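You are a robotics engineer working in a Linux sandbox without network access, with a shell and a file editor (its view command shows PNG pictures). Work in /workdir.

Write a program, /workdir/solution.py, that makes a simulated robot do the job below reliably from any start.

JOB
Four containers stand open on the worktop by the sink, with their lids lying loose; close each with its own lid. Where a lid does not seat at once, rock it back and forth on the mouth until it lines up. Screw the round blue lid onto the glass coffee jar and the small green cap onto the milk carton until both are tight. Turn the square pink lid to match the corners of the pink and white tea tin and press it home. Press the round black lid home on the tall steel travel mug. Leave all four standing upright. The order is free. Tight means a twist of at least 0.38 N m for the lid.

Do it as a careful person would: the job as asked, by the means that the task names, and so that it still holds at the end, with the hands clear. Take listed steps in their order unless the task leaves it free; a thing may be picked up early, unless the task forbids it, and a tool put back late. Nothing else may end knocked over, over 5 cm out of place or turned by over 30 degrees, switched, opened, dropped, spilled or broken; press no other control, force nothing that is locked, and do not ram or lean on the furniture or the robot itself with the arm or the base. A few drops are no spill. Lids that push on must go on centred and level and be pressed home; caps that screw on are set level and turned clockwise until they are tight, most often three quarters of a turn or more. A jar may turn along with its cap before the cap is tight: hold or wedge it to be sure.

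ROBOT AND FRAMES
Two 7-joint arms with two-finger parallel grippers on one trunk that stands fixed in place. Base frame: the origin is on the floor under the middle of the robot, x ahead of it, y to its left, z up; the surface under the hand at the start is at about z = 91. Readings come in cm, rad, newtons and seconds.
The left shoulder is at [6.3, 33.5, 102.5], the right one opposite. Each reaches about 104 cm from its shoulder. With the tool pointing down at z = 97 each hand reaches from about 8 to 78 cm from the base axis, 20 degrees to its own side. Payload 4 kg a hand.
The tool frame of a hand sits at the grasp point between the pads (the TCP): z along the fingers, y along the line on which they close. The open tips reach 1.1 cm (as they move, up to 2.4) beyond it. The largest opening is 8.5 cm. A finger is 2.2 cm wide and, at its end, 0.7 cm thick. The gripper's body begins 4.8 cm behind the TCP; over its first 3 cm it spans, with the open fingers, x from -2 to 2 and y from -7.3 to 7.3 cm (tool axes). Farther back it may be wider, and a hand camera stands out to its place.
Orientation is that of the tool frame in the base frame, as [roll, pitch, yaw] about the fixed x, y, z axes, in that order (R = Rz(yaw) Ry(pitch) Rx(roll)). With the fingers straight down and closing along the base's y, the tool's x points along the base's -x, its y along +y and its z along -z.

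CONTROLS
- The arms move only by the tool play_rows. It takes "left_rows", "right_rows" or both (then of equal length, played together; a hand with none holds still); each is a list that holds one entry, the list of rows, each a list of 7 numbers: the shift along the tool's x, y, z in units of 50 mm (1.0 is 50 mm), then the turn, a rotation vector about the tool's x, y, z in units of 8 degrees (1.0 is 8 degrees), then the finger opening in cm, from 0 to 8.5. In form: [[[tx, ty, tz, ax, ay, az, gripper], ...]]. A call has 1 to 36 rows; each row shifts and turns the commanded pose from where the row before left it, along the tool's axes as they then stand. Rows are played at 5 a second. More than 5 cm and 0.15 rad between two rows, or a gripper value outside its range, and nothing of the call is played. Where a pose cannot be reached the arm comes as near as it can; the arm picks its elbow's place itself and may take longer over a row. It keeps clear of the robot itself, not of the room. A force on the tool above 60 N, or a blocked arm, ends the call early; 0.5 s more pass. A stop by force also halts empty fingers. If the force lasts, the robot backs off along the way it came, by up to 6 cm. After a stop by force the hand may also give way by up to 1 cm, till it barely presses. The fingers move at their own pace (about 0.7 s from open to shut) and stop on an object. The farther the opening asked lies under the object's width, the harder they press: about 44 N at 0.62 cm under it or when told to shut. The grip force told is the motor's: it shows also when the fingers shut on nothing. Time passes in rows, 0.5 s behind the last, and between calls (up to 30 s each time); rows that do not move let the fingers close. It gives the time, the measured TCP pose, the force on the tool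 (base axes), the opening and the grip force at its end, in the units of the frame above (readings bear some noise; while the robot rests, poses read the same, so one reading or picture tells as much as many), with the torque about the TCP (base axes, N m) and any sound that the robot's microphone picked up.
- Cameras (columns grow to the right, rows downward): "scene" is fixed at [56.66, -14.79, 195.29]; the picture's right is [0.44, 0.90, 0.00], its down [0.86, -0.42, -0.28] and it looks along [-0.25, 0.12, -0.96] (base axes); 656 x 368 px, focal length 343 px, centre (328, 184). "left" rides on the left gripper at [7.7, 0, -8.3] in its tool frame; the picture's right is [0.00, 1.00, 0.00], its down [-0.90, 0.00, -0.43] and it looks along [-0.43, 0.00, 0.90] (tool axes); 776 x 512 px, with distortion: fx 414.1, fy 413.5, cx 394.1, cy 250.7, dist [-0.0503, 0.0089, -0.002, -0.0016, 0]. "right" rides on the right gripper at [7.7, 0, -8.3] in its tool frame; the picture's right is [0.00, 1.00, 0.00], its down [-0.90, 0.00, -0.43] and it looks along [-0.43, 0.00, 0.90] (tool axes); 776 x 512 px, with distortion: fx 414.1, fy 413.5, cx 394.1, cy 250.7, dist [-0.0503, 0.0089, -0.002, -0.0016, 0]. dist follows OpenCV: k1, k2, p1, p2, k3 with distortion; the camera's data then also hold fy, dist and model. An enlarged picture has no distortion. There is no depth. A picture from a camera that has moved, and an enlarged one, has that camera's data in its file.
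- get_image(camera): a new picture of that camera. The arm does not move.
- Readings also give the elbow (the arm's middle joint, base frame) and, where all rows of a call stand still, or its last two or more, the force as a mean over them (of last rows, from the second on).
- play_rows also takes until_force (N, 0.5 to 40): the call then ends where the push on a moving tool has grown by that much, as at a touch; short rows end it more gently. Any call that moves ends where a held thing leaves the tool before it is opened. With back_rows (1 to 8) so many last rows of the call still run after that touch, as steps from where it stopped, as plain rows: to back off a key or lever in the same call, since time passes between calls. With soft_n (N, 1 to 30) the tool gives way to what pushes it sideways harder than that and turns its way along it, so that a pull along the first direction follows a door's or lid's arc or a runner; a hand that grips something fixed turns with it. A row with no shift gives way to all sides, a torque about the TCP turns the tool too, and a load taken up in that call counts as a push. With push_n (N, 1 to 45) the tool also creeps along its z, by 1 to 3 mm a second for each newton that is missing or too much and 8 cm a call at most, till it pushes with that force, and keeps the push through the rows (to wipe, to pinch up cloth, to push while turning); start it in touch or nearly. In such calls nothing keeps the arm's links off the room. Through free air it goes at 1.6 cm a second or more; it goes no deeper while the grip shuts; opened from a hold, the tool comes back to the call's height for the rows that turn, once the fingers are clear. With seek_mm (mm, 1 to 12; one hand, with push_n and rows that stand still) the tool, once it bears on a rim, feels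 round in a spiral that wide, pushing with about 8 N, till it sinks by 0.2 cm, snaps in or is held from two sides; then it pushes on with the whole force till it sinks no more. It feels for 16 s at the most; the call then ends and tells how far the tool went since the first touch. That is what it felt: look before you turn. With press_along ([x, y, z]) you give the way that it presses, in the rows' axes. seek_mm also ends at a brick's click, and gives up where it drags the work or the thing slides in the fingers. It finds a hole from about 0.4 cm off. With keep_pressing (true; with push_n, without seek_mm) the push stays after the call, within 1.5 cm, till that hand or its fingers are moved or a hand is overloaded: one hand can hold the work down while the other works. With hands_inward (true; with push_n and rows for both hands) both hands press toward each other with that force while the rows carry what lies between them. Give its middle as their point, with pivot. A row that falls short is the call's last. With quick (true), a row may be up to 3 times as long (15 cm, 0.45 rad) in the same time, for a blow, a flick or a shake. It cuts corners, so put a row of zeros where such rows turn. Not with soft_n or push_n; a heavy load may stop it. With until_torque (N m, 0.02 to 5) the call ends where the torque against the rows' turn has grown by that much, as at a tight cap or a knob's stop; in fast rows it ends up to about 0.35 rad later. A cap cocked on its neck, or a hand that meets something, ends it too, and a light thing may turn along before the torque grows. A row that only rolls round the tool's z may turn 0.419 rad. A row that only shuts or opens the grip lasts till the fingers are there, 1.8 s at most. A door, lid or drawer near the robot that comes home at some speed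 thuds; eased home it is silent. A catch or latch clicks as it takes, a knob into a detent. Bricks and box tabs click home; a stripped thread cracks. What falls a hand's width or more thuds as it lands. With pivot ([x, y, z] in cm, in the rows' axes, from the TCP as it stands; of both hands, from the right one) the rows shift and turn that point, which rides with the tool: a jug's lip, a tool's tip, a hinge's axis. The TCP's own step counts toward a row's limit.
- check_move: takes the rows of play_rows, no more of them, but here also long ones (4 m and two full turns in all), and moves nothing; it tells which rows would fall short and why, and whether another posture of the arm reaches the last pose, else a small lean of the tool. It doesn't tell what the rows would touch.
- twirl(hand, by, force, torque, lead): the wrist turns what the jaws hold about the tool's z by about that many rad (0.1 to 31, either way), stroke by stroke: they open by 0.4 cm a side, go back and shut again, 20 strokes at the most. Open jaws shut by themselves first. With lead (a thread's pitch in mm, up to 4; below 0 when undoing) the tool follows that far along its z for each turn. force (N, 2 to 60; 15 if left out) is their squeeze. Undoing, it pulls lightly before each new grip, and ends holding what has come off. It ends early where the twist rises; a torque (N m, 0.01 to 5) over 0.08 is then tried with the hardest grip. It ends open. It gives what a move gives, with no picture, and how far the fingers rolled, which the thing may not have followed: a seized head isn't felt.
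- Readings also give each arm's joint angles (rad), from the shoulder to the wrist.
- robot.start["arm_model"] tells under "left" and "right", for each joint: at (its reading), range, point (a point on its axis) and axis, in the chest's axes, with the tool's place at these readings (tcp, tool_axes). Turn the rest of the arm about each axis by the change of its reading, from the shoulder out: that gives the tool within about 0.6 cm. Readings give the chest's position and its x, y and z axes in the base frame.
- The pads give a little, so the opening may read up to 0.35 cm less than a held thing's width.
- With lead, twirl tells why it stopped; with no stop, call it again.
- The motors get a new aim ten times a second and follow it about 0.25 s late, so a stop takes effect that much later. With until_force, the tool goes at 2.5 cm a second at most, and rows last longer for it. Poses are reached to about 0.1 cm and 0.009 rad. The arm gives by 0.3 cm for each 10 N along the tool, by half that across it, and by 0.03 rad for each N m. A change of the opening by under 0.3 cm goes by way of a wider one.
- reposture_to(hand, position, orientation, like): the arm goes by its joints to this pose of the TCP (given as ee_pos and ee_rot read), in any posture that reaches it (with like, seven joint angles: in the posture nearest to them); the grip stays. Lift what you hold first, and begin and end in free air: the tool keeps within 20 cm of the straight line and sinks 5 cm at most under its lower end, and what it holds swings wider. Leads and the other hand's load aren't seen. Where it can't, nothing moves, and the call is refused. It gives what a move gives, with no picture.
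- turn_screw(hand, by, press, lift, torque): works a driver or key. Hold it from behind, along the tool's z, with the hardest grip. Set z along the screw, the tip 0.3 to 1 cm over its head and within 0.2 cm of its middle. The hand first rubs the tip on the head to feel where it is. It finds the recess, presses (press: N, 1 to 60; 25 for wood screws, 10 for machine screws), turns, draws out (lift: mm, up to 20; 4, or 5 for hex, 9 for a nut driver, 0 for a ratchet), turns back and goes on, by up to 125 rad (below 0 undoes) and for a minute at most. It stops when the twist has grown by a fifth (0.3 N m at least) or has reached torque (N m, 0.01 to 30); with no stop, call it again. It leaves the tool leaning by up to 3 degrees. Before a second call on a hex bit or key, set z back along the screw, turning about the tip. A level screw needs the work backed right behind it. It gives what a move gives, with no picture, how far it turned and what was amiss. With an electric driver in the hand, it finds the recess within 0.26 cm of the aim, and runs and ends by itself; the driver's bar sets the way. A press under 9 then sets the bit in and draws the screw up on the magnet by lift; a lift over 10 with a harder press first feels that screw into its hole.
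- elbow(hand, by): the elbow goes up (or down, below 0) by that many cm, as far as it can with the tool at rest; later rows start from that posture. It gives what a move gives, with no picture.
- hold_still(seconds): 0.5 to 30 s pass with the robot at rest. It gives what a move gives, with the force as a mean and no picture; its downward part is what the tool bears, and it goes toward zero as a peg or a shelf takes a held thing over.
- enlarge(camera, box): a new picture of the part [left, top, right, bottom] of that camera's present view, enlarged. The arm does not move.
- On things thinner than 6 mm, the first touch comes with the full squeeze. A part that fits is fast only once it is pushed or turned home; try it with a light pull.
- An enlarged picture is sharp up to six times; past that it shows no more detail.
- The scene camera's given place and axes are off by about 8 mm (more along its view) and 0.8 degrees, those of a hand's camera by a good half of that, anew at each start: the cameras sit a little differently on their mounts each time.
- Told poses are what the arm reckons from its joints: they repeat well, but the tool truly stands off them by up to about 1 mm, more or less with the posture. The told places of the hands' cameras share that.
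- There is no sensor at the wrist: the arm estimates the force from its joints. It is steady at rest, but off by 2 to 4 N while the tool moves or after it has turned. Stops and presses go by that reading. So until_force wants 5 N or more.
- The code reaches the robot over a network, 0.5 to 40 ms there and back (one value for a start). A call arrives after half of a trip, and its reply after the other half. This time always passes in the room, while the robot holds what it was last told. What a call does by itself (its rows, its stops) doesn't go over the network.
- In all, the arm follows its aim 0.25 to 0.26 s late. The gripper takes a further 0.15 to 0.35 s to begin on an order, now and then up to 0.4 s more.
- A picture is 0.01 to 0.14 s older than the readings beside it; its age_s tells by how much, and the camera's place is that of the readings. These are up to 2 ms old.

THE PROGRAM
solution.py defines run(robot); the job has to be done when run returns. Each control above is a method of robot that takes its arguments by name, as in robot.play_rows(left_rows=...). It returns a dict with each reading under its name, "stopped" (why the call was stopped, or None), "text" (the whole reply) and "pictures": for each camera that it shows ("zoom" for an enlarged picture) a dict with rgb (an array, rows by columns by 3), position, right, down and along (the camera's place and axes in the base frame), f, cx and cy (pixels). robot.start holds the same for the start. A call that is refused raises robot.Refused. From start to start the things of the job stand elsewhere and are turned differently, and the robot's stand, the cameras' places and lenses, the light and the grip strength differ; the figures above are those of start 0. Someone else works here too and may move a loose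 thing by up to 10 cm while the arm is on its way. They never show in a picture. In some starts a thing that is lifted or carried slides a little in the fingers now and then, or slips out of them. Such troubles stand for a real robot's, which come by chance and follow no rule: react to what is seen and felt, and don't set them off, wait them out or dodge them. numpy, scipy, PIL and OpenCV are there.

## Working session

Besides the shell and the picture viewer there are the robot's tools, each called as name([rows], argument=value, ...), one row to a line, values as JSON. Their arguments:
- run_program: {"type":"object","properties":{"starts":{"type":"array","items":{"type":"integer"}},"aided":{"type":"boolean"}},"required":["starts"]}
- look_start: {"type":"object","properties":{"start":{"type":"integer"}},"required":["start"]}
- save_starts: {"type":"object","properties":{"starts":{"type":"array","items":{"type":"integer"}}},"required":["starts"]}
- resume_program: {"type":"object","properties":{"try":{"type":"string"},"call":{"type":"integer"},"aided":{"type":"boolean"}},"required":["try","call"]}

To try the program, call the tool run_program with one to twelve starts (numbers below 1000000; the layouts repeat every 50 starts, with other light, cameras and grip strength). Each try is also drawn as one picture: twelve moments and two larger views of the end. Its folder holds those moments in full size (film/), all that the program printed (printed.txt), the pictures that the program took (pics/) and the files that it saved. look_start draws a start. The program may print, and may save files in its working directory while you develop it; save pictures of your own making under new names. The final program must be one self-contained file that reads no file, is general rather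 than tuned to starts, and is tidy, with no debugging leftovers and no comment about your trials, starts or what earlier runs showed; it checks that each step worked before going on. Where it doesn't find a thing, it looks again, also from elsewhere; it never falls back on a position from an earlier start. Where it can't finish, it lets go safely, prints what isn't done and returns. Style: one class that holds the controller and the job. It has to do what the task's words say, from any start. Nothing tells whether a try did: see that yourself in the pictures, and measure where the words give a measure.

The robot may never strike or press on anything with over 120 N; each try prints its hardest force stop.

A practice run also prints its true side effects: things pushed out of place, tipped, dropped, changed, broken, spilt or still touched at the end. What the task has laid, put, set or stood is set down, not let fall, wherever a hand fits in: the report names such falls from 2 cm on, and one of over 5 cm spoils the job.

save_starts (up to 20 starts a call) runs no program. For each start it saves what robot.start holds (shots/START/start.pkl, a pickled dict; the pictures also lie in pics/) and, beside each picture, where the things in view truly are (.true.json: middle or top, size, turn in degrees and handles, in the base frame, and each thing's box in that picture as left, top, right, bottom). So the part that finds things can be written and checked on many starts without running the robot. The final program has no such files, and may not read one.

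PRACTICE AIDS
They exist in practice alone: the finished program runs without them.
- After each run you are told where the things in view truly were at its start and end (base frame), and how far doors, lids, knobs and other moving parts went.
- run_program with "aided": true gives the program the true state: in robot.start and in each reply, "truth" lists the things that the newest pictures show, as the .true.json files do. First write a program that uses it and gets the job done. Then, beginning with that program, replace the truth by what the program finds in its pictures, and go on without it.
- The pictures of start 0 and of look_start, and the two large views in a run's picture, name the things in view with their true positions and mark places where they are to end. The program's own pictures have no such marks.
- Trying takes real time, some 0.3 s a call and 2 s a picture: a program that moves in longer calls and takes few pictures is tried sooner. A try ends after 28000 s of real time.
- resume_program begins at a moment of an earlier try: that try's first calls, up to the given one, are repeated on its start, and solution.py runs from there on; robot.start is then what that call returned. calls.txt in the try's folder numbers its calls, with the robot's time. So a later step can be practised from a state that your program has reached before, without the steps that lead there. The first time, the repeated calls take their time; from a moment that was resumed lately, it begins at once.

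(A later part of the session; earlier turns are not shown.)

```bash
cd /workdir && cat src/c_see.py src/d_plan.py
```

```text
# ---------------------------------------------------------------- pictures

def worktop_colour(pictures):
    """The colour of the pale surfaces that fill most of these pictures."""
    pixels = np.concatenate([picture['rgb'][:320:4, ::4].reshape(-1, 3) for picture in pictures]).astype(np.float32)
    low, high = np.percentile(pixels.sum(1), [35, 80])
    return np.maximum(np.median(pixels[(pixels.sum(1) >= low) & (pixels.sum(1) <= high)], axis=0), 10)


def view_of(picture, position, axes, white):
    """A picture without distortion, scaled so that the worktop is about 1, with its camera's frame."""
    lens = np.array([[picture['f'], 0, picture['cx']], [0, picture.get('fy', picture['f']), picture['cy']], [0, 0, 1]])
    rgb = cv2.undistort(np.asarray(picture['rgb'], np.float32), lens, np.asarray(picture.get('dist', np.zeros(5))))
    rgb /= white
    rgb /= max(np.percentile(rgb[::4, ::4, 1], 70), 0.2)
    clear = np.pad(np.ones(np.subtract(rgb.shape[:2], 6), np.float32), 3)
    return SimpleNamespace(rgb=rgb, lens=lens, position=position, axes=axes, clear=clear)


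def project(view, points):
    local = (points - view.position) @ view.axes @ view.lens.T
    return local[..., :2] / np.maximum(local[..., 2:], 1e-3)


def cover(view, points):
    """Mark the part of a view that lies behind the hull of these points as not seen."""
    if ((points - view.position) @ view.axes[:, 2]).min() > 1:
        cv2.fillConvexPoly(view.clear, cv2.convexHull(project(view, points).astype(np.int32)), 0)


def finger_blocks(opening):
    """Corners of the blocks that hold the fingers and their links, in the tool's axes."""
    half, tip = opening / 2, tip_reach(opening)
    blocks = [choices([-1.2, 1.2], [half - 0.1, half + 0.9], [tip + 0.1, tip - 4]),
              choices([-1.0, 1.0], [half, half + 1.5], [tip - 0.5, tip - 4]),
              choices([-2.1, 2.1], [max(half - 1.5, 0), half + 3.3], [tip - 4, tip - 8])]
    return [block.T * [1, side, 1] for block in blocks for side in (1, -1)]


def tint(rgb, name):
    """How far a colour stands out from the worktop's in the named way; linear, so that edges stay in place."""
    return rgb @ np.array(TINTS[name], np.float32)


def coloured(rgb, name):
    """From 0 to 1, how surely each pixel has the named colour."""
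    red, green, blue = np.moveaxis(rgb / (rgb.max(-1, keepdims=True) + 0.05), -1, 0)
    excess = {'dark': lambda: 0.4 * (0.75 - rgb.max(-1)) - 0.5 * np.maximum(green - red - 0.1, 0),
              'blue': lambda: np.minimum(blue - red - 0.15, blue - green),
              'green': lambda: green - np.maximum(red, blue) - 0.1,
              'pink': lambda: np.minimum(red - green - 0.08, blue - green + 0.08),
              'yellow': lambda: np.minimum(red, green) - blue - 0.35,
              'lime': lambda: np.minimum(green - blue - 0.08, 0.25 - 2 * abs(green - red - 0.12))}[name]()
    return np.clip(excess / 0.1, 0, 1)


def overhead(view, height, origin, shape):
    """A view as it maps onto a level grid at this height (rows along x), and where it is clear."""
    grid = np.c_[[0, CELL, 0], [CELL, 0, 0], np.r_[origin, height] - view.position]
    blur = 0.35 * CELL * view.lens[0, 0] / max(view.position[2] - height, 15)
    warp = dict(M=view.lens @ view.axes.T @ grid, dsize=shape[::-1], flags=cv2.INTER_LINEAR | cv2.WARP_INVERSE_MAP)
    rows, columns = np.indices(shape, np.float32)
    ahead = warp['M'][2, 0] * columns + warp['M'][2, 1] * rows + warp['M'][2, 2] > 5
    away = np.stack([grid[0, 2] + CELL * rows, grid[1, 2] + CELL * columns], -1)
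    steep = np.linalg.norm(away, axis=-1) < -2.2 * grid[2, 2]
    clear = cv2.erode(cv2.warpPerspective(view.clear, **warp), np.ones((3, 3))) * (ahead & steep)
    return cv2.warpPerspective(cv2.GaussianBlur(view.rgb, (0, 0), blur), **warp), clear, away


def find(views, name, foot_z, low, high, taken=()):
    """Search between two corners for a thing by its outlines and colour: its likeliest place and a score up to 1.

    Spots near the places `taken` by other things are left out.
    """
    origin, look = np.subtract(low, 6), LOOKS[name]
    shape = tuple(int(cells) for cells in (np.subtract(high, low) + 12) / CELL + 1)
    yaws = np.arange(0, PERIOD.get(name, 1), 6)
    scores = np.zeros((len(yaws), *shape))
    for colour, half_x, half_y, corner, far_z, near_z in look.outlines:
        field, seen = np.zeros((*shape, 2), np.float32), np.zeros(shape, np.float32)
        for view, (side, height) in itertools.product(views, [(1, far_z), (-1, near_z)]):
            rgb, clear, away = overhead(view, foot_z + height, origin, shape)
            image = cv2.GaussianBlur(tint(rgb, colour), (0, 0), 0.7)
            outward = -np.stack(np.gradient(image), -1)
            outward /= np.sqrt((outward ** 2).sum(-1, keepdims=True) + 0.03 ** 2)
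            if colour == 'line':
                across, along = outward[..., 0], outward[..., 1]
                field += np.stack([across ** 2 - along ** 2, 2 * across * along], -1) * clear[..., None] / 2
            else:
                field += outward * (clear * (side * (outward * away).sum(-1) > 0))[..., None]
            seen += clear / 2
        points, normals = (pair @ [1, 1j] for pair in outline(half_x, half_y, corner, 160))
        for score, turn in zip(scores, np.exp(1j * np.radians(yaws))):
            cells = np.round(points * turn / CELL) + 24 + 24j
            facing = (normals * turn) ** (2 if colour == 'line' else 1)
            kernels = np.zeros((49, 49, 3), np.float32)
            np.add.at(kernels, (cells.real.astype(int), cells.imag.astype(int)),
                      np.c_[facing.real, facing.imag, np.ones(160)] / 160)
            match = sum(cv2.filter2D(field[..., k], -1, kernels[..., k]) for k in (0, 1))
            score += match / np.maximum(cv2.filter2D(seen, -1, kernels[..., 2]), min(0.7 * len(views), 1.2))
    colour, radius, height = look.patch
    maps = [overhead(view, foot_z + height, origin, shape) for view in views]
    size = (2 * int(radius / CELL) + 1,) * 2
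    share = (cv2.blur(sum(coloured(rgb, colour) * clear for rgb, clear, _ in maps), size)
             / (cv2.blur(sum(clear for _, clear, _ in maps), size) + 0.01))
    scores *= np.clip(share / 0.35, 0, 1) / len(look.outlines)
    spots = np.moveaxis(np.indices(shape), 0, -1) * CELL + origin
    scores *= ((spots >= low) & (spots <= high)).all(-1)
    for place, distance in taken:
        scores *= np.linalg.norm(spots - place[:2], axis=-1) > distance
    best = np.unravel_index(scores.argmax(), scores.shape)
    return np.r_[spots[best[1:]], foot_z, yaws[best[0]]], scores[best]


def find_corner(views):
    """The x of the worktop's back edge and the y of its left edge."""
    origin, shape = np.array([20.0, -30.0]), (340, 340)
    steps, seen = np.zeros((2, *shape)), np.zeros(shape)
    for view in views:
        rgb, clear, _ = overhead(view, TABLE_Z, origin, shape)
        slope = np.array(np.gradient(cv2.GaussianBlur(tint(rgb, 'dark'), (0, 0), 0.7)))
        along = np.array([cv2.blur(slope[0], (25, 1)), cv2.blur(slope[1], (1, 25))])
        steps += np.minimum([abs(along[0]) / 0.02, along[1] / 0.05], 1) * clear
        seen += clear
    back = steps[0].sum(1) / (seen.sum(1) + 100)
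    left = steps[1].sum(0) / (seen.sum(0) + 100)
    return origin + CELL * np.array([180 + back[180:].argmax(), 160 + left[160:].argmax()])


def sample(image, pixels):
    return map_coordinates(image, [pixels[..., 1], pixels[..., 0]], order=1, mode='nearest')


def fit_edges(view, field, edges, position, axes, give, reaches, either=False):
    """Move a rigid model until its edges lie on those of the picture.

    `edges(position, axes)` gives points and tangents in the model's frame; `field` is higher on the
    left of a tangent, or on `either` side. `give` is how far each of the six freedoms is likely to be off.
    Gives the new position and axes, and the share of the edges that was found.
    """
    def frame(change):
        return position + change[:3], Rotation.from_rotvec(change[3:], degrees=True).as_matrix() @ axes

    def pixels(change, points):
        origin, turn = frame(change)
        return project(view, origin + points @ turn.T)

    change = np.zeros(6)
    for reach in reaches:
        points, tangents = edges(*frame(change))
        start = pixels(change, points)
        along = pixels(change, points + 0.01 * tangents) - start
        along /= np.linalg.norm(along, axis=1, keepdims=True) + 1e-9
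        left = along[:, ::-1] * [1, -1]
        steps = np.arange(-reach - 3, reach + 3.01, 0.125)
        lines = start[:, None] + left[:, None] * steps[:, None]
        profiles = np.mean([sample(field, lines + aside * along[:, None]) for aside in (-1.5, 0, 1.5)], 0)
        slopes = 8 * gaussian_filter1d(profiles, 8, order=1, axis=1)
        slopes = abs(slopes) if either else slopes
        peaks = (slopes >= np.roll(slopes, 1, 1)) & (slopes >= np.roll(slopes, -1, 1)) & (abs(steps) <= reach)
        merit = peaks * slopes * np.exp(-0.7 * (steps / reach) ** 2)
        found = start + left * steps[merit.argmax(1), None]
        weight = np.clip(merit.max(1) / 0.03 - 0.2, 0, 1) * (sample(view.clear, found) > 0.99)

        def misses(change):
            return ((pixels(change, points) - found) * left).sum(1)

        def residuals(change):
            miss = misses(change)
            return np.r_[weight * miss / np.sqrt(1 + (miss / (0.3 * reach)) ** 2), change / give]

        change = least_squares(residuals, change, x_scale=give, max_nfev=25).x
    return *frame(change), np.mean((weight > 0.2) & (abs(misses(change)) < 1.3))


def pad_edges(opening):
    """Points and tangents on the edges of both finger pads, dark on the left as the hand's camera sees them."""
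    inner, tip = opening / 2, tip_reach(opening)
    lines = [((-1.1, inner, tip - 0.5), (-1.1, inner, tip - 3.5), 14), ((0.7, inner, tip), (-0.7, inner, tip), 8),
             ((0.9, inner + 0.6, tip - 0.07), (0.9, inner + 0.15, tip - 0.07), 4),
             ((1.1, inner + 0.156, tip - 3.5), (1.1, inner + 0.156, tip - 0.5), 8),
             ((1.1, inner + 0.673, tip - 1.4), (1.1, inner + 0.673, tip - 3.5), 8),
             ((1.1, inner + 0.6, tip - 3.75), (1.1, inner + 0.25, tip - 3.75), 3)]
    points = np.vstack([np.linspace(*line) for line in lines])
    tangents = np.vstack([np.tile(np.subtract(end, start), (count, 1)) for start, end, count in lines])
    return np.vstack([points, points * [1, -1, 1]]), np.vstack([tangents, tangents * [-1, 1, -1]])


def fit_mount(pictures, opening):
    """The true place and axes of a hand's camera in the tool frame, from how it sees the open fingers."""
    told, axes = np.array([7.7, 0, -8.3]), np.array([[0, -0.9028, -0.43], [1, 0, 0], [0, -0.43, 0.9028]])
    views = [view_of(picture, np.zeros(3), axes, worktop_colour(pictures)) for picture in pictures]
    field = np.mean([tint(view.rgb, 'dark') for view in views], 0)
    points, tangents = pad_edges(opening)
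    points = points - told
    shifts = choices(*[np.arange(-1.7, 1.71, 0.1)] * 3).T
    along = project(views[0], points + 0.01 * tangents) - project(views[0], points)
    left = 2.5 * along[:, ::-1] * [1, -1] / np.linalg.norm(along, axis=1, keepdims=True)
    pixels = project(views[0], points + shifts[:, None])
    soft = cv2.GaussianBlur(-np.log(0.1 - field), (0, 0), 2)
    shift = shifts[(sample(soft, pixels + left) - sample(soft, pixels - left)).sum(1).argmax()]
    shift, turn, share = fit_edges(views[0], field, lambda *_: (points, tangents), shift, np.eye(3),
                                   np.full(6, 5.0), (5, 3, 2, 2))
    return told - turn.T @ shift, turn.T @ axes, share


class LidCloser:
    """The controller of both arms and the job that they do."""

    # ------------------------------------------------------------ planning

    def boxes(self, names):
        """The named things as boxes."""
        boxes = []
        for name in names:
            x, y, z, yaw = self.places[name]
            half_x, half_y, corner, height = BULK[name]
            boxes.append((x, y, yaw, half_x, half_y, corner, z, z + height))
            if name == 'soap':
                boxes.append((x - 3.7, y, 0, 3.8, 0.8, 0.5, z + 17, z + 20))
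        return boxes

    def fixtures(self):
        """The two walls, the tap and the robot's own posts, as boxes."""
        back, left = self.corner
        return [(back + 49, 0, 0, 50, 200, 0, 0, 300), (0, left + 105, 0, 200, 50, 0, 0, 300),
                (back - 13, left - 93, 0, 14, 6, 2, 0, 135), (-6, 0, 0, 4, 4, 4, 0, 200),
                (6, 33, 0, 7, 7, 7, 0, 108), (6, -33, 0, 7, 7, 7, 0, 108)]

    def arm_balls(self, hand, joints=None, opening=WIDE):
        """A whole arm as balls, where it is now or at the given joint readings."""
        joints = self.joints(hand) if joints is None else joints
        tcp, axes, points, _ = arm_frames(self.arms[hand], joints[None])
        return np.concatenate([carried(np.vstack(hand_balls(opening)), tcp, axes), link_balls(points)], 1)[0]

    def rehearse(self, hand, stages, start=None):
        """Follow many variants of a motion on the arm model.

        Gives the cost of each (infinite where it is out of reach or touches something) and the joint
        readings at the end of each stage. `start` is a stack of poses with their joint readings.
        """
        arm, count = self.arms[hand], max(len(np.atleast_2d(leg.pose)) for leg in stages)
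        pose, joints = start or (self.pose(hand), self.joints(hand))
        pose, joints = pose + np.zeros((count, 6)), joints + np.zeros((count, 7))
        other = self.arm_balls(OTHER[hand])
        room, slack, travel, ends = np.full(count, 9.0), np.ones(count), np.zeros(count), []
        live = np.arange(count)
        for leg in stages:
            goal = leg.pose + np.zeros((count, 6))
            pads, body = hand_balls(leg.opening)
            near = self.boxes(name for name in self.places if name in leg.near)
            far = self.boxes(name for name in self.places if name not in leg.near) + self.fixtures()
            low = min(pose[:, 2].min(), goal[:, 2].min()) < TRAVEL_Z
            steps = 1 + int((abs(goal - pose)[live] / ([2.5 if low else 5] * 3 + [12] * 3)).max(initial=0))
            for part in np.arange(1, steps + 1) / steps:
                if not len(live):
                    break
                change = (goal - pose)[live] * part
                now = pose[live] + change if leg.about is None else swung(pose[live], leg.about, -change[:, 3])
                axes = tool_axes(now)
                moved, miss, points = follow(arm, joints[live], now[:, :3], axes)
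                travel[live] += np.linalg.norm(moved - joints[live], axis=1)
                joints[live] = moved
                tips = carried(pads, now[:, :3], axes)
                rest = np.concatenate([carried(body, now[:, :3], axes), link_balls(points)], 1)
                if leg.load:
                    foot = shifted(now, (leg.load[1] + np.zeros((count, 3)))[live]) * [1, 1, 1, 1, 0, 0]
                    load = carried(lid_balls(leg.load[0]), foot[:, :3], tool_axes(foot) * [1, -1, -1])
                    tips = np.concatenate([tips, load], 1)
                whole = np.concatenate([tips, rest], 1)
                room[live] = np.min([room[live], box_gap(whole, far), ball_gap(whole, other) - 0.5,
                                     2 * ((rest[..., 2] - rest[..., 3]).min(1) - TABLE_Z - 0.3)], 0)
                free = np.minimum(moved - arm.range[:, 0] - [0, 0, 0, 0.2, 0, 0, 0], arm.range[:, 1] - moved)
                slack[live] = np.minimum(slack[live], free.min(1))
                live = live[(miss < 0.3) & (room[live] > 0.3) & (slack[live] > 0.03) & (box_gap(rest, near) > 0)]
            pose = goal
            ends.append(joints.copy())
        cost = np.full(count, np.inf)
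        cost[live] = 5 * np.exp(-room[live] / 1.2) + 3 * np.exp(-slack[live] / 0.15) + 0.05 * travel[live]
        return cost, ends

    def plan_set(self, lid, hands):
        """Ways to pick a lid up and set it on its container, the best first."""
        place, ways = self.places[lid], []
        headings = place[3] % 90 + np.arange(-270, 181, 90) if lid == 'pink' else np.arange(-180, 181, 15)
        lean, heading = choices([0, 12, 22, 32, 42, 52], headings)
        grip = posed(place, heading, lean, grip_point(lid, lean))
        before, opening = shifted(grip, [0, 0, -6]), self.loose(lid)
        for hand in hands:
            cost, ends = self.rehearse(hand, [
                stage(aloft(before), WIDE), stage(before, WIDE), stage(grip, opening, [lid]),
                stage(aloft(grip), opening, [lid])])
            best = [min(np.flatnonzero(lean == value), key=cost.__getitem__) for value in np.unique(lean)]
            best = np.array([index for index in best if np.isfinite(cost[index])])
            if len(best):
                for way in self.plan_put(hand, lid, grip_point(lid, lean[best]), aloft(grip[best]), ends[-1][best]):
                    index = best[way.index]
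                    ways.append(SimpleNamespace(hand=hand, heading=heading[index], lean=lean[index], put=way,
                                                cost=way.cost + cost[index] + (lean[index] / 40) ** 2))
        return sorted(ways, key=lambda way: way.cost)

    def plan_put(self, hand, lid, feet, poses, joints):
        """Ways to bring a lid onto its container, from several poses that hold it by the tool points `feet`."""
        container = CONTAINER_OF[lid]
        mouth, opening = self.mouth(container), self.loose(lid)
        headings = mouth[3] % 90 + np.arange(-270, 181, 90) if lid == 'pink' else np.arange(-150, 151, 15)
        index, heading, distance, swing = choices(range(len(poses)), headings, [20, 25, 31],
                                                  [100, 40] if lid in ('blue', 'green') else [0])
        index = index.astype(int)
        lean, load, near = poses[index, 4], (lid, feet[index]), [lid, container]
        look = posed(mouth, heading, lean, sight_point(distance))
        hover = raised(posed(mouth, heading, lean, feet[index]), 1.0)
        seat = raised(hover, -1.0 - HOME[lid])
        turned = swung(seat, mouth, swing)
        cost, _ = self.rehearse(hand, [
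            stage(aloft(look), opening, [lid], load), stage(look, opening, [lid], load),
            stage(hover, opening, near, load), stage(seat, opening, near, load),
            stage(turned, opening, near, about=mouth), stage(seat, opening, near, about=mouth),
            stage(raised(seat, 4), opening, near)], (poses[index], joints[index]))
        cost += 0.06 * (distance - 20) - 0.006 * swing + np.where(look[:, 2] > hover[:, 2] + 1, 0, np.inf)
        return [SimpleNamespace(index=index[i], heading=heading[i], distance=distance[i], swing=swing[i],
                                cost=cost[i]) for i in np.argsort(cost) if np.isfinite(cost[i])]

    def hold_poses(self, container, side, skew, lean, height, wedge):
        """The pose that keeps a container from turning, and the one from which the hand slides there.

        The hand comes from the direction `side`. It grips the container, or it is a `wedge`: its shut
        fingers, at `skew` to that direction, stand in the way of the carton's corner.
        """
        place = self.places[container]
        side = side + (place[3] if container == 'carton' else 0)
        ahead = np.exp(1j * np.radians(side))
        short = 2.9 if container == 'carton' else np.maximum(0.072 * (73 - abs(lean)), 0)
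        spot = place[0] + 1j * place[1] - ahead * np.where(wedge, 4.3 + 3.4j, short)
        offset = np.multiply.outer(wedge, [0, 0, tip_reach(0) - 0.8])
        return [posed([at.real, at.imag, TABLE_Z + height], side + skew, lean, offset) for at in (spot, spot - 3 * ahead)]

    def plan_tighten(self, lid):
        """Ways to hold a container with one hand so that the other can turn its lid, the best first."""
        container, ways = CONTAINER_OF[lid], []
        if container == 'jar':
            sides = np.arange(-140, 141, 10)
            kinds = [np.c_[choices(sides, [0], [56, 64, 73, 80, 87], [7, 10], [0]),
                           choices(sides, [180, -180], [-56, -68], [10], [0])]]
        else:
            yaw = self.places[container][3]
            sides = yaw % 180 - yaw + np.array([-180, 0])
            kinds = [np.c_[choices(sides, [0], [62, 75, 88], [7.5, 10, 13, 16], [0]),
                           choices(sides, [180, -180], [-48, -60, -75], [10, 13, 16], [0])],
                     choices(np.r_[sides - 90, sides[1] + 90], np.arange(-30, 76, 15), [45, 60, 75, 88], [12, 16.5], [1])]
        for hand in SIDES:
            turns = self.plan_turn(OTHER[hand], lid)
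            swept, turn_cost = np.array([turn.swept for turn in turns]), np.array([turn.cost for turn in turns])
            for kind in kinds if turns else ():
                side, skew, lean, height, wedge = kind
                hold, before = self.hold_poses(container, *kind)
                opening, near = 0.0 if wedge[0] else WIDE, [container, lid]
                cost, ends = self.rehearse(hand, [stage(aloft(before), opening), stage(before, opening, near),
                                                  stage(hold, opening, near)])
                cost += 0.03 * height + 1.0 * (lean < 0) + 2.0 * wedge + 0.1 * np.maximum(73 - abs(lean), 0) * (lid == 'blue')
                for i in np.argsort(cost)[:min(60, np.isfinite(cost).sum())]:
                    room = ball_gap(swept, self.arm_balls(hand, ends[-1][i], opening)) - 0.5
                    total = cost[i] + turn_cost + np.where(room > 0.5, 5 * np.exp(-room / 1.2), np.inf)
                    if np.isfinite(total.min()):
                        ways.append(SimpleNamespace(hand=hand, hold=kind[:, i], opening=opening, cost=total.min(),
                                                    turn=turns[total.argmin()], room=room[total.argmin()]))
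        return sorted(ways, key=lambda way: way.cost)

    def plan_turn(self, hand, lid):
        """Ways to grip a lid that sits on its container and swing it clockwise, the best first."""
        place, opening, near = self.places[lid], self.loose(lid), [lid, CONTAINER_OF[lid]]
        lean, middle, swing = choices([0, 15, 28, 40, 52, 64, 76], np.arange(-135, 136, 15), [120, 75, 40])
        grip = posed(place, middle + swing / 2, lean, grip_point(lid, lean))
        before = raised(shifted(grip, [0, 0, -5]), 2)
        cost, ends = self.rehearse(hand, [
            stage(aloft(before), opening), stage(before, opening), stage(grip, opening, near),
            *[stage(swung(grip, place, swing * part), opening, near, about=place) for part in (0.25, 0.5, 0.75, 1)]])
        cost += (lean / 55) ** 2 + 60 / swing
        swept = []
        for joints in ends:
            tcp, axes, points, _ = arm_frames(self.arms[hand], joints)
            swept += [carried(np.vstack(hand_balls(opening)), tcp, axes), link_balls(points)]
        swept = np.concatenate(swept, 1)
        return [SimpleNamespace(heading=grip[i, 3], lean=lean[i], swing=swing[i], cost=cost[i], swept=swept[i])
                for i in np.argsort(cost) if np.isfinite(cost[i])]

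    def mouth(self, container):
        return self.places[container] + [0, 0, BULK[container][3], 0]

    @staticmethod
    def loose(lid):
        """The opening that just passes a lid."""
        return min(WIDE, 2 * BULK[lid][0] + 1.4)
```

```bash
cd /workdir && cat lib.py && cat solution.py && cat tmp/seelib.py tmp/det.py tmp/surv.py && cat last.sh mont.py; grep -c . tmp/planrand.txt; grep NONE tmp/planrand.txt | cut -c1-200; pgrep -af planrand
```

```text
import numpy as np, pickle, os
from scipy.spatial.transform import Rotation as Rot
DOWN=np.diag([-1.,1.,-1.])
def Rz(a): return Rot.from_euler('z',a).as_matrix()
def Ry(a): return Rot.from_euler('y',a).as_matrix()
def Rx(a): return Rot.from_euler('x',a).as_matrix()
def ori(yaw=0,tilt=0):
    """tilt>0: fingers point outward (camera below)"""
    return Rz(np.radians(yaw))@Ry(-np.radians(tilt))@DOWN
class Dev:
    def __init__(s,robot):
        s.r=robot; s.last=robot.start; s.grip={h:min(8.5,robot.start[h+'_gripper_width']) for h in('left','right')}; s.shots=[]
    def pose(s,h):
        return np.array(s.last[h+'_ee_pos']),Rot.from_euler('xyz',s.last[h+'_ee_rot']).as_matrix()
    def show(s,h,tag=''):
        L=s.last
        extra=[l for l in L['text'].split('\n') if not l.startswith(('left_','right_','chest','time','truth'))]
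        print(tag,'t',L['time'],L[h+'_ee_pos'],L[h+'_ee_rot'],'F',L[h+'_force'],'T',L[h+'_wrist_torque'],'w',L[h+'_gripper_width'],L[h+'_finger_force'],'|',L['stopped'],extra)
    def rows(s,h,way,step=4.5,astep=0.14,start=None):
        p,R=start or s.pose(h); out=[]
        for q,Q in way:
            q=np.array(q,float); Q=R if Q is None else Q
            rv=Rot.from_matrix(R.T@Q).as_rotvec()
            n=max(1,int(np.ceil(max(np.linalg.norm(q-p)/step,np.linalg.norm(rv)/astep))))
            d=(q-p)/n
            for i in range(n):
                out.append([*map(float,R.T@d/5),*map(float,rv/n/np.radians(8)),float(s.grip[h])])
                R=R@Rot.from_rotvec(rv/n).as_matrix()
            p=q
        return out
    def play(s,h,rows,**k):
        for i in range(0,len(rows),36):
            s.last=s.r.play_rows(**{h+'_rows':[rows[i:i+36]]},**k)
            if s.last['stopped'] and ('left the tool' in s.last['stopped'] or 'blocked' in s.last['stopped']): raise SystemExit(s.last['stopped'])
            if s.last['stopped']: break
        return s.last
    def move(s,h,q,Q=None,step=4.5,astep=0.14,**k):
        return s.play(h,s.rows(h,[(q,Q)],step,astep),**k)
    def setgrip(s,h,w,n=1,**k):
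        s.grip[h]=w
        return s.play(h,[[0,0,0,0,0,0,w]]*n,**k)
    def pic(s,h,tag='',box=None):
        r=s.r.get_image(camera=h) if box is None else s.r.enlarge(camera=h,box=box)
        p=r['pictures'][h if box is None else 'zoom']
        s.shots.append(dict(cam=h,tag=tag,pic=p,pose=s.pose(h) if h!='scene' else None,truth=r.get('truth'),box=box))
        return r
    def save(s,name='shots.pkl'):
        pickle.dump(s.shots,open(name,'wb'))
def things(truth):
    out={}
    if isinstance(truth,dict): truth=truth.get('things',truth)
    for t in truth:
        n=t['name']; sz=t.get('size')
        if n=='lid':
            k={(8.2,1.8):'pink',(6.6,2.6):'blue',(8.2,3.0):'black',(2.7,1.1):'green'}.get((sz[0],sz[2]))
        else: k={'coffee jar':'jar','tea tin':'tin','long life milk carton':'carton','travel mug':'mug'}.get(n)
        if k: out[k]=t
    return out
def tip(w): return 1.1+np.sqrt(5.715**2-(w/2-0.54)**2)-4.35
def camof(d,h):
    p,R=d.pose(h)
    return p+R@[7.7,0,-8.3], R@np.array([[0,1,0],[-0.9025,0,-0.4307],[-0.4307,0,0.9025]]).T
def zoom(d,h,X,half,tag=''):
    c,C=camof(d,h); v=C.T@(np.array(X)-c); u=394+414*v[0]/v[2]; w=251+414*v[1]/v[2]; r=half*414/v[2]
    return d.pic(h,tag,box=[int(max(0,u-1.5*r)),int(max(0,w-r)),int(min(776,u+1.5*r)),int(min(512,w+r))])
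def tr(r,*names):
    for t in r['truth']:
        if any(n in t['name'] for n in names): print('     ',t)
SZ={'pink':(8.2,1.8),'blue':(6.6,2.6),'black':(8.2,3.0),'green':(2.7,1.1)}
def st(d,*names):
    T=things(d.last['truth'])
    return ' '.join(f"{n}:{T[n]['centre']} y{T[n]['yaw']} t{T[n]['tilt']} z{T[n]['foot_top_z']}" if n in T else n+':-' for n in names)
def line(d,h,tag,*names):
    L=d.last
    extra=[l[:150] for l in L['text'].split('\n') if not l.startswith(('left_','right_','chest','time','truth','left joints','right joints'))]
    print(tag,L['time'],L[h+'_ee_pos'],L[h+'_ee_rot'],'F',L[h+'_force'],'T',L[h+'_wrist_torque'],'w',L[h+'_gripper_width'],L[h+'_finger_force'],st(d,*names),extra)
def out(az=0,tilt=0):
    """fingers point toward azimuth az, leaning tilt deg from vertical; camera on the outer/upper side"""
    return Rz(np.radians(az))@Ry(-np.radians(tilt))@np.diag([1.,-1.,-1.])
def goto(d,h,q,Q,step=4.5):
    d.move(h,q,Q,step=step)
    for i in range(2):
        p,R=d.pose(h)
        if np.linalg.norm(p-q)<0.06: break
        d.move(h,q,Q)
def grasp(c,az,tilt,w,clear):
    R=out(az,tilt); t=np.radians(tilt)
    a=np.array([-0.77*np.clip(tilt/30,-1,1),0,tip(w)])
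    p=np.array(c,float)-R@a
    p[2]=c[2]+clear+tip(w)*np.cos(t)+1.1*abs(np.sin(t))
    return p,R
def arc(d,h,c,deg,dz=0,stepdeg=4,**k):
    p,R=d.pose(h); n=int(np.ceil(abs(deg)/stepdeg)); c=np.array([c[0],c[1],0])
    way=[(c+Rz(-np.radians(deg)*s)@(p-c)+[0,0,dz*s],Rz(-np.radians(deg)*s)@R) for s in np.arange(1,n+1)/n]
    return d.play(h,d.rows(h,way)+[[0]*6+[d.grip[h]]]*2,**k)
import sys,os,time
sys.path.insert(0,'/workdir')
from lib import *
def run(robot):
    sys.stdout=open('log.txt','w',buffering=1)
    d=Dev(robot); T=things(robot.start['truth']); t0=time.time()
    for h in('left','right'):
        d.shots.append(dict(cam=h,tag='start',pic=robot.start['pictures'][h],pose=d.pose(h),truth=robot.start['truth'],box=None))
    for h,s in(('left',1),('right',-1)):
        k=s*np.sign(d.last[h+'_joint angles'][6])
        d.play(h,d.rows(h,[([32,s*36,122],ori(k*80)),([28,s*50,124],out(0,10))])); d.show(h)
    for h,s in(('left',1),('right',-1)):
        for az in(0,-s*20,-s*40,s*20):
            for x in(48,44,40,36,32):
                p=np.array([x,s*4,100.]); r=robot.check_move(**{h+'_rows':[d.rows(h,[(p+[0,0,22],out(az,80)),(p,None)],step=100,astep=10)]})
                print(h,az,x,'wrist',(p-31*out(az,80)[:,2]).round(),r['text'][:200].replace('\n',' '))
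    print('real',time.time()-t0)
    def side(h,name,az,lean,z,dist,half):
        c=np.array(T[name]['centre']); R=out(az,lean); cam=np.r_[c[:2]-dist*np.array([np.cos(np.radians(az)),np.sin(np.radians(az))]),z]; p=cam-R@[7.7,0,-8.3]
        d.move(h,[*p[:2],122],R); d.move(h,p,R); d.show(h)
        for i in range(3): d.last=robot.hold_still(seconds=0.5); d.show(h)
        d.pic(h,name); zoom(d,h,c,half,name+'z')
        if half>6: zoom(d,h,c+[0,0,T[name]['size'][2]/2-1.5],3.3,name+'top')
        d.move(h,[*p[:2],122],R)
    side('right','jar',90,88,110,22,9); side('right','tin',80,88,108,22,7); side('right','pink',90,75,110,20,3.5); side('right','blue',90,80,109,24,3)
    d.move('right',[28,-50,124],out(0,10))
    side('left','mug',-70,88,110,22,9); side('left','carton',-90,88,114,22,11); side('left','black',-90,80,109,24,3.5); side('left','green',-90,80,109,24,2)
    d.move('left',[30,14,104],out(-90,10))
    for w in(8.5,6,3,1,0.0):
        d.setgrip('left',w,4); d.show('left'); d.pic('left','w%.2f'%d.last['left_gripper_width'])
    print('real',time.time()-t0)
    d.save()
import sys,pickle,time,glob
sys.path.insert(0,'/workdir')
from lib import things
exec(''.join(open(f'/workdir/src/{n}.py').read() for n in('a_head','b_arm','c_see')))
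np.set_printoptions(precision=2,suppress=True,linewidth=200)
def mk(s,mount,white):
    p,R=s['pose']; pic=s['pic']; v=view_of(pic,p+R@mount[0],R@mount[1],white); v.tag=s['tag']; v.cam=s['cam']
    for b in finger_blocks(8.52): cover(v,p+b@R.T)
    return v
def plane(v,o,eu,ev,ur,vr,s=20,grid=1,gam=.6):
    u=np.arange(ur[0],ur[1],1/s); w=np.arange(vr[1],vr[0],-1/s)
    m=project(v,np.array(o)+u[None,:,None]*np.array(eu)+w[:,None,None]*np.array(ev)).astype(np.float32)
    im=cv2.remap(v.rgb[...,::-1].copy(),m[...,0],m[...,1],cv2.INTER_CUBIC); im=(255*np.clip(im/1.3,0,1)**gam).astype(np.uint8)
    if grid:
      for a in np.arange(np.ceil(ur[0]/grid)*grid,ur[1],grid):
        for b in np.arange(np.ceil(vr[0]/grid)*grid,vr[1],grid):
            cv2.circle(im,(int(round((a-ur[0])*s)),int(round((vr[1]-b)*s))),2 if (a%(5*grid)==0 and b%(5*grid)==0) else 1,(0,0,255) if (a==0 or b==0) else (0,255,255) if (a%(5*grid)==0 or b%(5*grid)==0) else (0,255,0),-1)
    return im
def bgr(v): return np.ascontiguousarray((255*np.clip(v.rgb[...,::-1]/1.3,0,1)**.7).astype(np.uint8))
def tile(ims,cols,name='/workdir/tmp/a.png'):
    H=max(i.shape[0] for i in ims);W=max(i.shape[1] for i in ims); rows=-(-len(ims)//cols); o=np.zeros((rows*H,cols*W,3),np.uint8)
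    for k,i in enumerate(ims): o[k//cols*H:k//cols*H+i.shape[0],k%cols*W:k%cols*W+i.shape[1]]=i
    cv2.imwrite(name,o)
exec(open('/workdir/tmp/seelib.py').read())
D=pickle.load(open('tmp/surv.pkl','rb'))
for name,S,M,T in D:
    W={h:worktop_colour([s['pic'] for s in S if s['cam']==h]) for h in SIDES}
    V=[mk(s,M[s['cam']],W[s['cam']]) for s in S]
    for sel in([2,3,5,6],[2,5]):
        vs=[V[i] for i in sel]; o=[]; t=time.time()
        for n in LOOKS:
            p,sc=find(vs,n,91,(15,-45),(92,38)); p2,sc2=find(vs,n,91,(15,-45),(92,38),[(T[n],3)])
            e=np.linalg.norm((p-T[n])[:2]); near=min(T,key=lambda k:np.linalg.norm((T[k]-p2)[:2]))
            o.append(f"{n[:3]} {e:.1f} {sc:.2f}/{sc2:.2f}{near[:2]}"+(f" {wrapped(p[3]-T[n][3],PERIOD[n]):.0f}" if n in PERIOD else '')+(str((p-T[n])[:2]) if n=='soap' else ''))
        print(name,'|'.join(o),find_corner(vs)-T['black'][:2]-[52,11],round(time.time()-t))
v=V[2]; cv2.imwrite('tmp/a.png',(bgr(v)*(.6+.4*v.clear[...,None])).astype(np.uint8))
exec(open('/workdir/tmp/seelib.py').read())
D=[]
for f in sorted(glob.glob('runs/012*/shots.pkl')):
    S=pickle.load(open(f,'rb')); T={}
    for s in S:
        T.update(things(s['truth']))
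        for t in s['truth']:
            if t['name']=='washing-up liquid': T['soap']=t
            if t['name']=='water bottle': T['bottle']=t
    M={h:fit_mount([s['pic'] for s in S if s['cam']==h],8.52) for h in SIDES}
    print(f,[(m[0],round(m[2],2)) for m in M.values()])
    D.append((f[14:17],S,M,{k:np.array([*t['centre'][:2],91,t['yaw']]) for k,t in T.items()}))
pickle.dump(D,open('tmp/surv.pkl','wb'))
ims=[]
for n in('jar','tin','mug','carton','soap'):
  for name,S,M,T in D:
    for s in S[2:]:
        v=mk(s,M[s['cam']]); ims.append(plane(v,T[n][:3]+[0,0,BULK[n][3] if n!='soap' else 15],[0,-1,0],[1,0,0],(-8,8),(-8,8),6,0,1))
tile(ims,20)
#!/bin/bash
cd /workdir; D=$(ls -d runs/* | tail -1); echo $D; cat $D/log.txt $D/printed.txt 2>/dev/null| grep . | cut -c1-${1:-280}
import cv2,numpy as np,sys
def mont(ims,out,cols=2,w=None):
    ims=[cv2.imread(i) if isinstance(i,str) else i for i in ims]
    w=w or ims[0].shape[1]; h=int(round(ims[0].shape[0]*w/ims[0].shape[1]))
    ims=[cv2.resize(i,(w,h),interpolation=cv2.INTER_AREA if i.shape[1]>w else cv2.INTER_CUBIC) for i in ims]
    while len(ims)%cols: ims.append(np.zeros_like(ims[0]))
    cv2.imwrite(out,np.vstack([np.hstack(ims[i:i+cols]) for i in range(0,len(ims),cols)]))
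if __name__=='__main__':
    mont(sys.argv[4:],sys.argv[1],int(sys.argv[2]),int(sys.argv[3]))
27
2 t77,-15 m48,17 j52,-25 c64,5 s82,-25 pink NONE | bla r 32 45>45 20 c2.1 | blu r 12 45>15 20 c0.8 | HOLD l [-50, 0, 87, 7, 0] T 15 -8 75 r2.5 c3.7 | gre l 22 -60>-15 20 c1.3 | HOLD r [-360, 0, 62, 7,
```

```bash
cd /workdir && cat tmp/plantest.py tmp/planrand.py; python -c "
import json;d=json.load(open('shots/0/pics/000_scene.true.json')) if __import__('os').path.exists('shots/0/pics/000_scene.true.json') else None
print(json.dumps(d)[:3000])"; ls shots/0 shots/0/pics
```

```text
import sys,pickle,time,glob
src=''.join(open(f'/workdir/src/{n}.py').read() for n in('a_head','b_arm','d_plan'))
exec(src)
st=pickle.load(open('/workdir/shots/0/start.pkl','rb'))
L=pickle.load(open('/workdir/tmp/layouts.pkl','rb'))
SO={0:(67.8,-29.2),1:(77.8,-24.9),2:(81.5,-25),3:(77.8,-25.8),6:(72.8,-32.5),8:(77.8,-33.3),10:(80.2,-25),19:(81.8,-20),4:(72.8,-25),13:(77.8,-28)}
class T(LidCloser):
    def __init__(s):
        s.arms={h:SimpleNamespace(chest=np.array(st['chest position']),**{k:np.array(v) for k,v in st['arm_model'][h].items()}) for h in SIDES}
        s.q={}
        for h,sd in SIDES.items():
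            q=np.array(st[h+'_joint angles'])[None]; p0=np.r_[st[h+'_ee_pos'],-180*sd*np.sign(q[0,6]),0,0]
            for u in np.linspace(0,1,40):
                p=(p0+(PARKED[h]-p0)*u)[None]; q,m,_=follow(s.arms[h],q,p[:,:3],tool_axes(p))
            s.q[h]=q[0]
    def pose(s,h): return PARKED[h]
    def joints(s,h): return s.q[h]
def layout(i):
    P={k:np.array([*L[i][k]['centre'][:2],91,L[i][k].get('yaw',0)]) for k in BULK if k in L[i]}
    x,y=P['pink'][:2]
    for k,d in(('blue',14),('green',28),('black',44)): P[k]=np.array([x-2,y+d,91,0])
    so=SO.get(i) or np.add(L[i]['washing-up liquid pump']['centre'][:2],(1.1,0))
    P['soap']=np.array([*so,91,0.]); P['bottle']=P['soap']+[4.2,20,0,0]
    return P,(x+50,y+55)
def f(w,*ks): return ' '.join(f'{getattr(w,k):.0f}' for k in ks)
def test(t,tag):
    o=[]; t0=time.time()
    for lid,c in CONTAINER_OF.items():
        w=t.plan_set(lid,SIDES) if 'set' in sys.argv else 0
        if w!=0: o.append(f"{lid[:3]} {w[0].hand[0]} {f(w[0],'lean','heading')}>{f(w[0].put,'heading','distance')} c{w[0].cost:.1f}" if w else lid+' NONE')
        t.places[lid]=t.mouth(c)-[0,0,HOME[lid],0]
        if lid in('blue','green'):
            w=t.plan_tighten(lid)
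            o.append(f"HOLD {w[0].hand[0]} {w[0].hold.astype(int).tolist()} T {f(w[0].turn,'lean','heading','swing')} r{w[0].room:.1f} c{w[0].cost:.1f}" if w else 'HOLD NONE')
    print(tag,' | '.join(o),f'{time.time()-t0:.0f}s',flush=True)
if __name__=='__main__':
    t=T(); print(t.q)
    for i in range(20):
        t.places,t.corner=layout(i); test(t,i)
import sys; sys.path.insert(0,'/workdir/tmp')
from plantest import *
t=T(); rng=np.random.default_rng(1)
for k in range(120):
    P,t.corner=layout(k%20)
    while 1:
        Q={n:p.copy() for n,p in P.items()}
        for n in CONTAINER_OF.values(): Q[n]+=[*rng.uniform(-7,7,2),0,rng.uniform(0,360)]
        ok=all(np.linalg.norm((Q[a]-Q[b])[:2])>(12 if b in CONTAINER_OF.values() else 9.8 if b!='green' else 8) for a in CONTAINER_OF.values() for b in Q if a!=b)
        ok&=all(t.corner[1]-62<Q[a][1]<t.corner[1]-5 and Q[a][0]<t.corner[0]-12 for a in CONTAINER_OF.values())
        if ok: break
    t.places=Q; test(t,str(k)+' '+' '.join(f"{n[0]}{Q[n][0]:.0f},{Q[n][1]:.0f}" for n in [*CONTAINER_OF.values(),'soap']))
{"time_s": 0.0, "things": [{"name": "coffee jar", "centre": [38.0, 4.4, 99.1], "size": [8.0, 8.0, 16.3], "yaw": 65.0, "tilt": 0, "foot_top_z": [91.0, 107.3], "box": [340, 178, 369, 214]}, {"name": "tea tin", "centre": [58.0, -27.3, 96.6], "size": [7.4, 7.4, 11.3], "yaw": -4.0, "tilt": 0, "foot_top_z": [91.0, 102.3], "box": [265, 294, 302, 331]}, {"name": "long life milk carton", "centre": [50.8, -14.5, 101.1], "size": [9.0, 6.1, 20.3], "yaw": 93.0, "tilt": 0, "foot_top_z": [91.0, 111.3], "box": [292, 244, 336, 283]}, {"name": "travel mug", "centre": [53.8, 5.3, 98.6], "size": [8.0, 7.8, 15.3], "yaw": 71.0, "tilt": 0, "foot_top_z": [91.0, 106.3], "box": [368, 225, 403, 258]}, {"name": "lid", "centre": [30.0, -28.0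, 91.9], "size": [8.2, 8.2, 1.8], "yaw": 90.0, "tilt": 0, "foot_top_z": [91.0, 92.8], "box": [231, 209, 262, 240]}, {"name": "lid", "centre": [28.0, -14.0, 92.3], "size": [6.6, 6.5, 2.6], "yaw": 90.0, "tilt": 0, "foot_top_z": [91.0, 93.6], "box": [275, 188, 296, 210]}, {"name": "lid", "centre": [28.0, 16.0, 92.5], "size": [8.2, 8.2, 3.0], "yaw": 90.0, "tilt": 0, "foot_top_z": [91.0, 94.0], "box": [358, 148, 384, 171]}, {"name": "lid", "centre": [28.0, 0.0, 91.5], "size": [2.7, 2.7, 1.1], "yaw": 90.0, "tilt": 0, "foot_top_z": [91.0, 92.1], "box": [322, 176, 330, 185]}, {"name": "washing-up liquid pump", "centre": [66.7, -29.2, 109.4], "handles": [[67.8, -29.2, 110.5]], "moves": "slides", "axis": [0.0, 0.0, -1.0], "now": -0.0, "shut_open": [0.0, 1.3], "box": [274, 329, 295, 368]}, {"name": "lid", "centre": [72.0, -9.2, 112.0], "size": [3.2, 3.2, 1.3], "yaw": 90.0, "tilt": 0, "foot_top_z": [111.3, 112.6], "box": [368, 330, 382, 346]}]}
shots/0:
pics
start.pkl

shots/0/pics:
000_left.json
000_left.png
000_left.true.json
000_right.json
000_right.png
000_right.true.json
000_scene.json
000_scene.png
000_scene.true.json
```

View /workdir/start0/pics/000_scene.png

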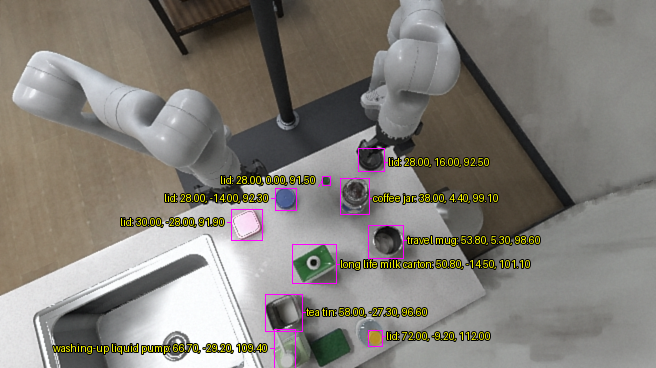

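```bash
cd /workdir && pkill -f planrand; df -h /workdir /tmp | cat; du -sh runs shots tmp; ls runs/011_start57 runs/011_start57/pics | head -40; head -30 runs/011_start57/calls.txt | cut -c1-220; grep . runs/011_start57/log.txt | tail -22 | cut -c1-330
```

```text
Filesystem      Size  Used Avail Use% Mounted on
/dev/vda        252G  1.9G   80G   3% /
/dev/vda        252G  1.9G   80G   3% /
328M	runs
88M	shots
102M	tmp
runs/011_start57:
calls.txt
film
film.png
log.txt
pics
printed.txt
shots.pkl
solution.py

runs/011_start57/pics:
000_left.json
000_left.png
000_right.json
000_right.png
000_scene.json
000_scene.png
018_right.json
018_right.png
022_left.json
022_left.png
025_left.json
025_left.png
065_left.json
065_left.png
1 3.8 s play_rows
2 8.1 s play_rows
3 10.1 s play_rows
4 12.0 s play_rows
5 12.7 s play_rows
6 14.9 s play_rows
7 17.3 s play_rows
8 19.5 s play_rows
9 20.2 s play_rows
10 20.9 s play_rows
11 22.3 s play_rows
12 24.0 s play_rows
13 25.8 s play_rows
14 25.8 s get_image
15 26.9 s play_rows
16 27.6 s play_rows
17 28.4 s play_rows
18 28.4 s get_image
19 31.9 s play_rows
20 31.9 s get_image
21 38.5 s play_rows
22 40.0 s play_rows
23 44.4 s play_rows
24 45.7 s play_rows
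25 52.2 s play_rows
26 53.3 s play_rows
27 57.6 s play_rows
28 59.1 s play_rows
29 60.9 s play_rows
30 62.6 s play_rows
fine10 78.2 [47.04, 7.3, 112.95] [-3.128, -0.705, 0.796] F [1.0, 0.4, 0.3] T [-0.33, 0.16, 0.46] w 2.73 41.6 green:[48.0, 8.2, 111.1] y-152.0 t1 z[110.6, 111.7] carton:[48.0, 8.2, 101.2] y105.0 t1 z[91.0, 111.4] []
      hold [-3.124, -1.318, -1.325] [-3.9, 1.5, -0.5] [-0.6, -0.51, -0.04]
fine11 79.9 [47.01, 7.35, 112.93] [-3.138, -0.705, 0.721] F [1.1, 0.7, 1.4] T [-0.46, 0.24, 0.64] w 2.73 41.6 green:[48.0, 8.2, 111.1] y-153.0 t1 z[110.6, 111.7] carton:[48.0, 8.1, 101.2] y105.0 t0 z[91.0, 111.4] []
      hold [-3.131, -1.312, -1.326] [-3.5, 0.4, -1.0] [-0.52, -0.44, -0.36]
fine12 81.7 [46.96, 7.44, 112.93] [3.14, -0.707, 0.637] F [1.5, 0.9, 0.3] T [-0.41, 0.1, 0.52] w 2.73 41.6 green:[47.9, 8.1, 111.1] y-153.0 t1 z[110.6, 111.7] carton:[48.0, 8.1, 101.2] y104.0 t0 z[91.0, 111.4] []
      hold [-3.119, -1.312, -1.339] [-4.8, 0.5, 0.3] [-0.27, -0.46, -0.4]
fine13 83.4 [46.94, 7.54, 112.95] [3.14, -0.705, 0.546] F [2.6, 0.5, -0.2] T [-0.33, 0.11, 0.59] w 2.69 41.6 green:[47.9, 8.1, 111.1] y-152.0 t1 z[110.6, 111.7] carton:[48.0, 8.1, 101.2] y105.0 t0 z[91.0, 111.4] []
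      hold [-3.119, -1.311, -1.333] [-6.0, 0.2, -0.1] [-0.28, -0.52, -0.24]
fine14 85.1 [46.87, 7.6, 112.94] [3.139, -0.703, 0.461] F [2.3, 0.2, 0.2] T [-0.29, 0.26, 0.64] w 2.73 41.6 green:[47.9, 8.1, 111.1] y-153.0 t0 z[110.6, 111.7] carton:[48.0, 8.1, 101.2] y105.0 t0 z[91.0, 111.4] []
      hold [-3.127, -1.312, -1.328] [-4.6, -0.1, 0.1] [-0.41, -0.44, -0.39]
fine15 86.8 [46.81, 7.7, 112.95] [3.14, -0.707, 0.381] F [1.6, 1.7, -0.3] T [-0.61, -0.03, 0.64] w 2.69 42.0 green:[47.9, 8.1, 111.1] y-153.0 t0 z[110.6, 111.7] carton:[48.0, 8.1, 101.2] y104.0 t0 z[91.0, 111.4] []
      hold [-3.129, -1.312, -1.33] [-4.4, -0.6, 0.4] [-0.37, -0.44, -0.53]
fine16 88.6 [46.71, 7.81, 112.96] [3.138, -0.707, 0.291] F [1.8, 0.3, -0.1] T [-0.28, 0.04, 0.61] w 2.73 41.4 green:[47.9, 8.2, 111.1] y-153.0 t1 z[110.6, 111.7] carton:[48.0, 8.1, 101.2] y104.0 t0 z[91.0, 111.4] []
      hold [-3.128, -1.312, -1.33] [-4.8, -0.2, 0.4] [-0.27, -0.44, -0.46]
fine17 90.3 [46.71, 7.95, 112.96] [3.136, -0.707, 0.202] F [0.8, 0.0, 1.2] T [-0.45, 0.26, 0.5] w 2.73 41.6 green:[48.0, 8.2, 111.1] y-152.0 t0 z[110.6, 111.7] carton:[48.0, 8.1, 101.2] y105.0 t0 z[91.0, 111.4] []
      hold [3.141, -1.313, -1.311] [-4.0, -0.3, 0.3] [-0.34, -0.34, -0.33]
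fine18 92.0 [46.61, 8.03, 112.94] [3.14, -0.705, 0.11] F [-0.5, 1.5, 0.5] T [-0.58, 0.12, 0.2] w 2.73 41.8 green:[48.1, 8.2, 111.1] y-152.0 t0 z[110.6, 111.7] carton:[48.1, 8.1, 101.2] y105.0 t0 z[91.0, 111.3] []
      hold [3.14, -1.312, -1.304] [-3.0, -0.4, -0.1] [-0.26, -0.28, -0.08]
fine19 93.7 [46.65, 8.14, 112.96] [3.138, -0.705, 0.031] F [0.1, 0.5, 0.3] T [-0.44, 0.08, 0.39] w 2.69 41.1 green:[48.0, 8.2, 111.1] y-152.0 t0 z[110.6, 111.7] carton:[48.0, 8.1, 101.2] y105.0 t0 z[91.0, 111.3] []
      hold [-3.14, -1.312, -1.313] [-2.7, 0.0, -0.1] [-0.26, -0.36, -0.27]
open 95.1 [46.56, 8.2, 113.04] [3.14, -0.705, 0.004] F [0.3, 1.9, 0.6] T [-0.2, 0.3, -0.09] w 4.02 0.0 green:[48.1, 8.1, 111.1] y-150.0 t0 z[110.5, 111.6] carton:[48.1, 8.1, 101.1] y106.0 t0 z[91.0, 111.3] []
      hold [3.14, -1.305, -1.289] [-2.1, -0.7, -1.0] [-0.36, -0.23, 0.26]
```

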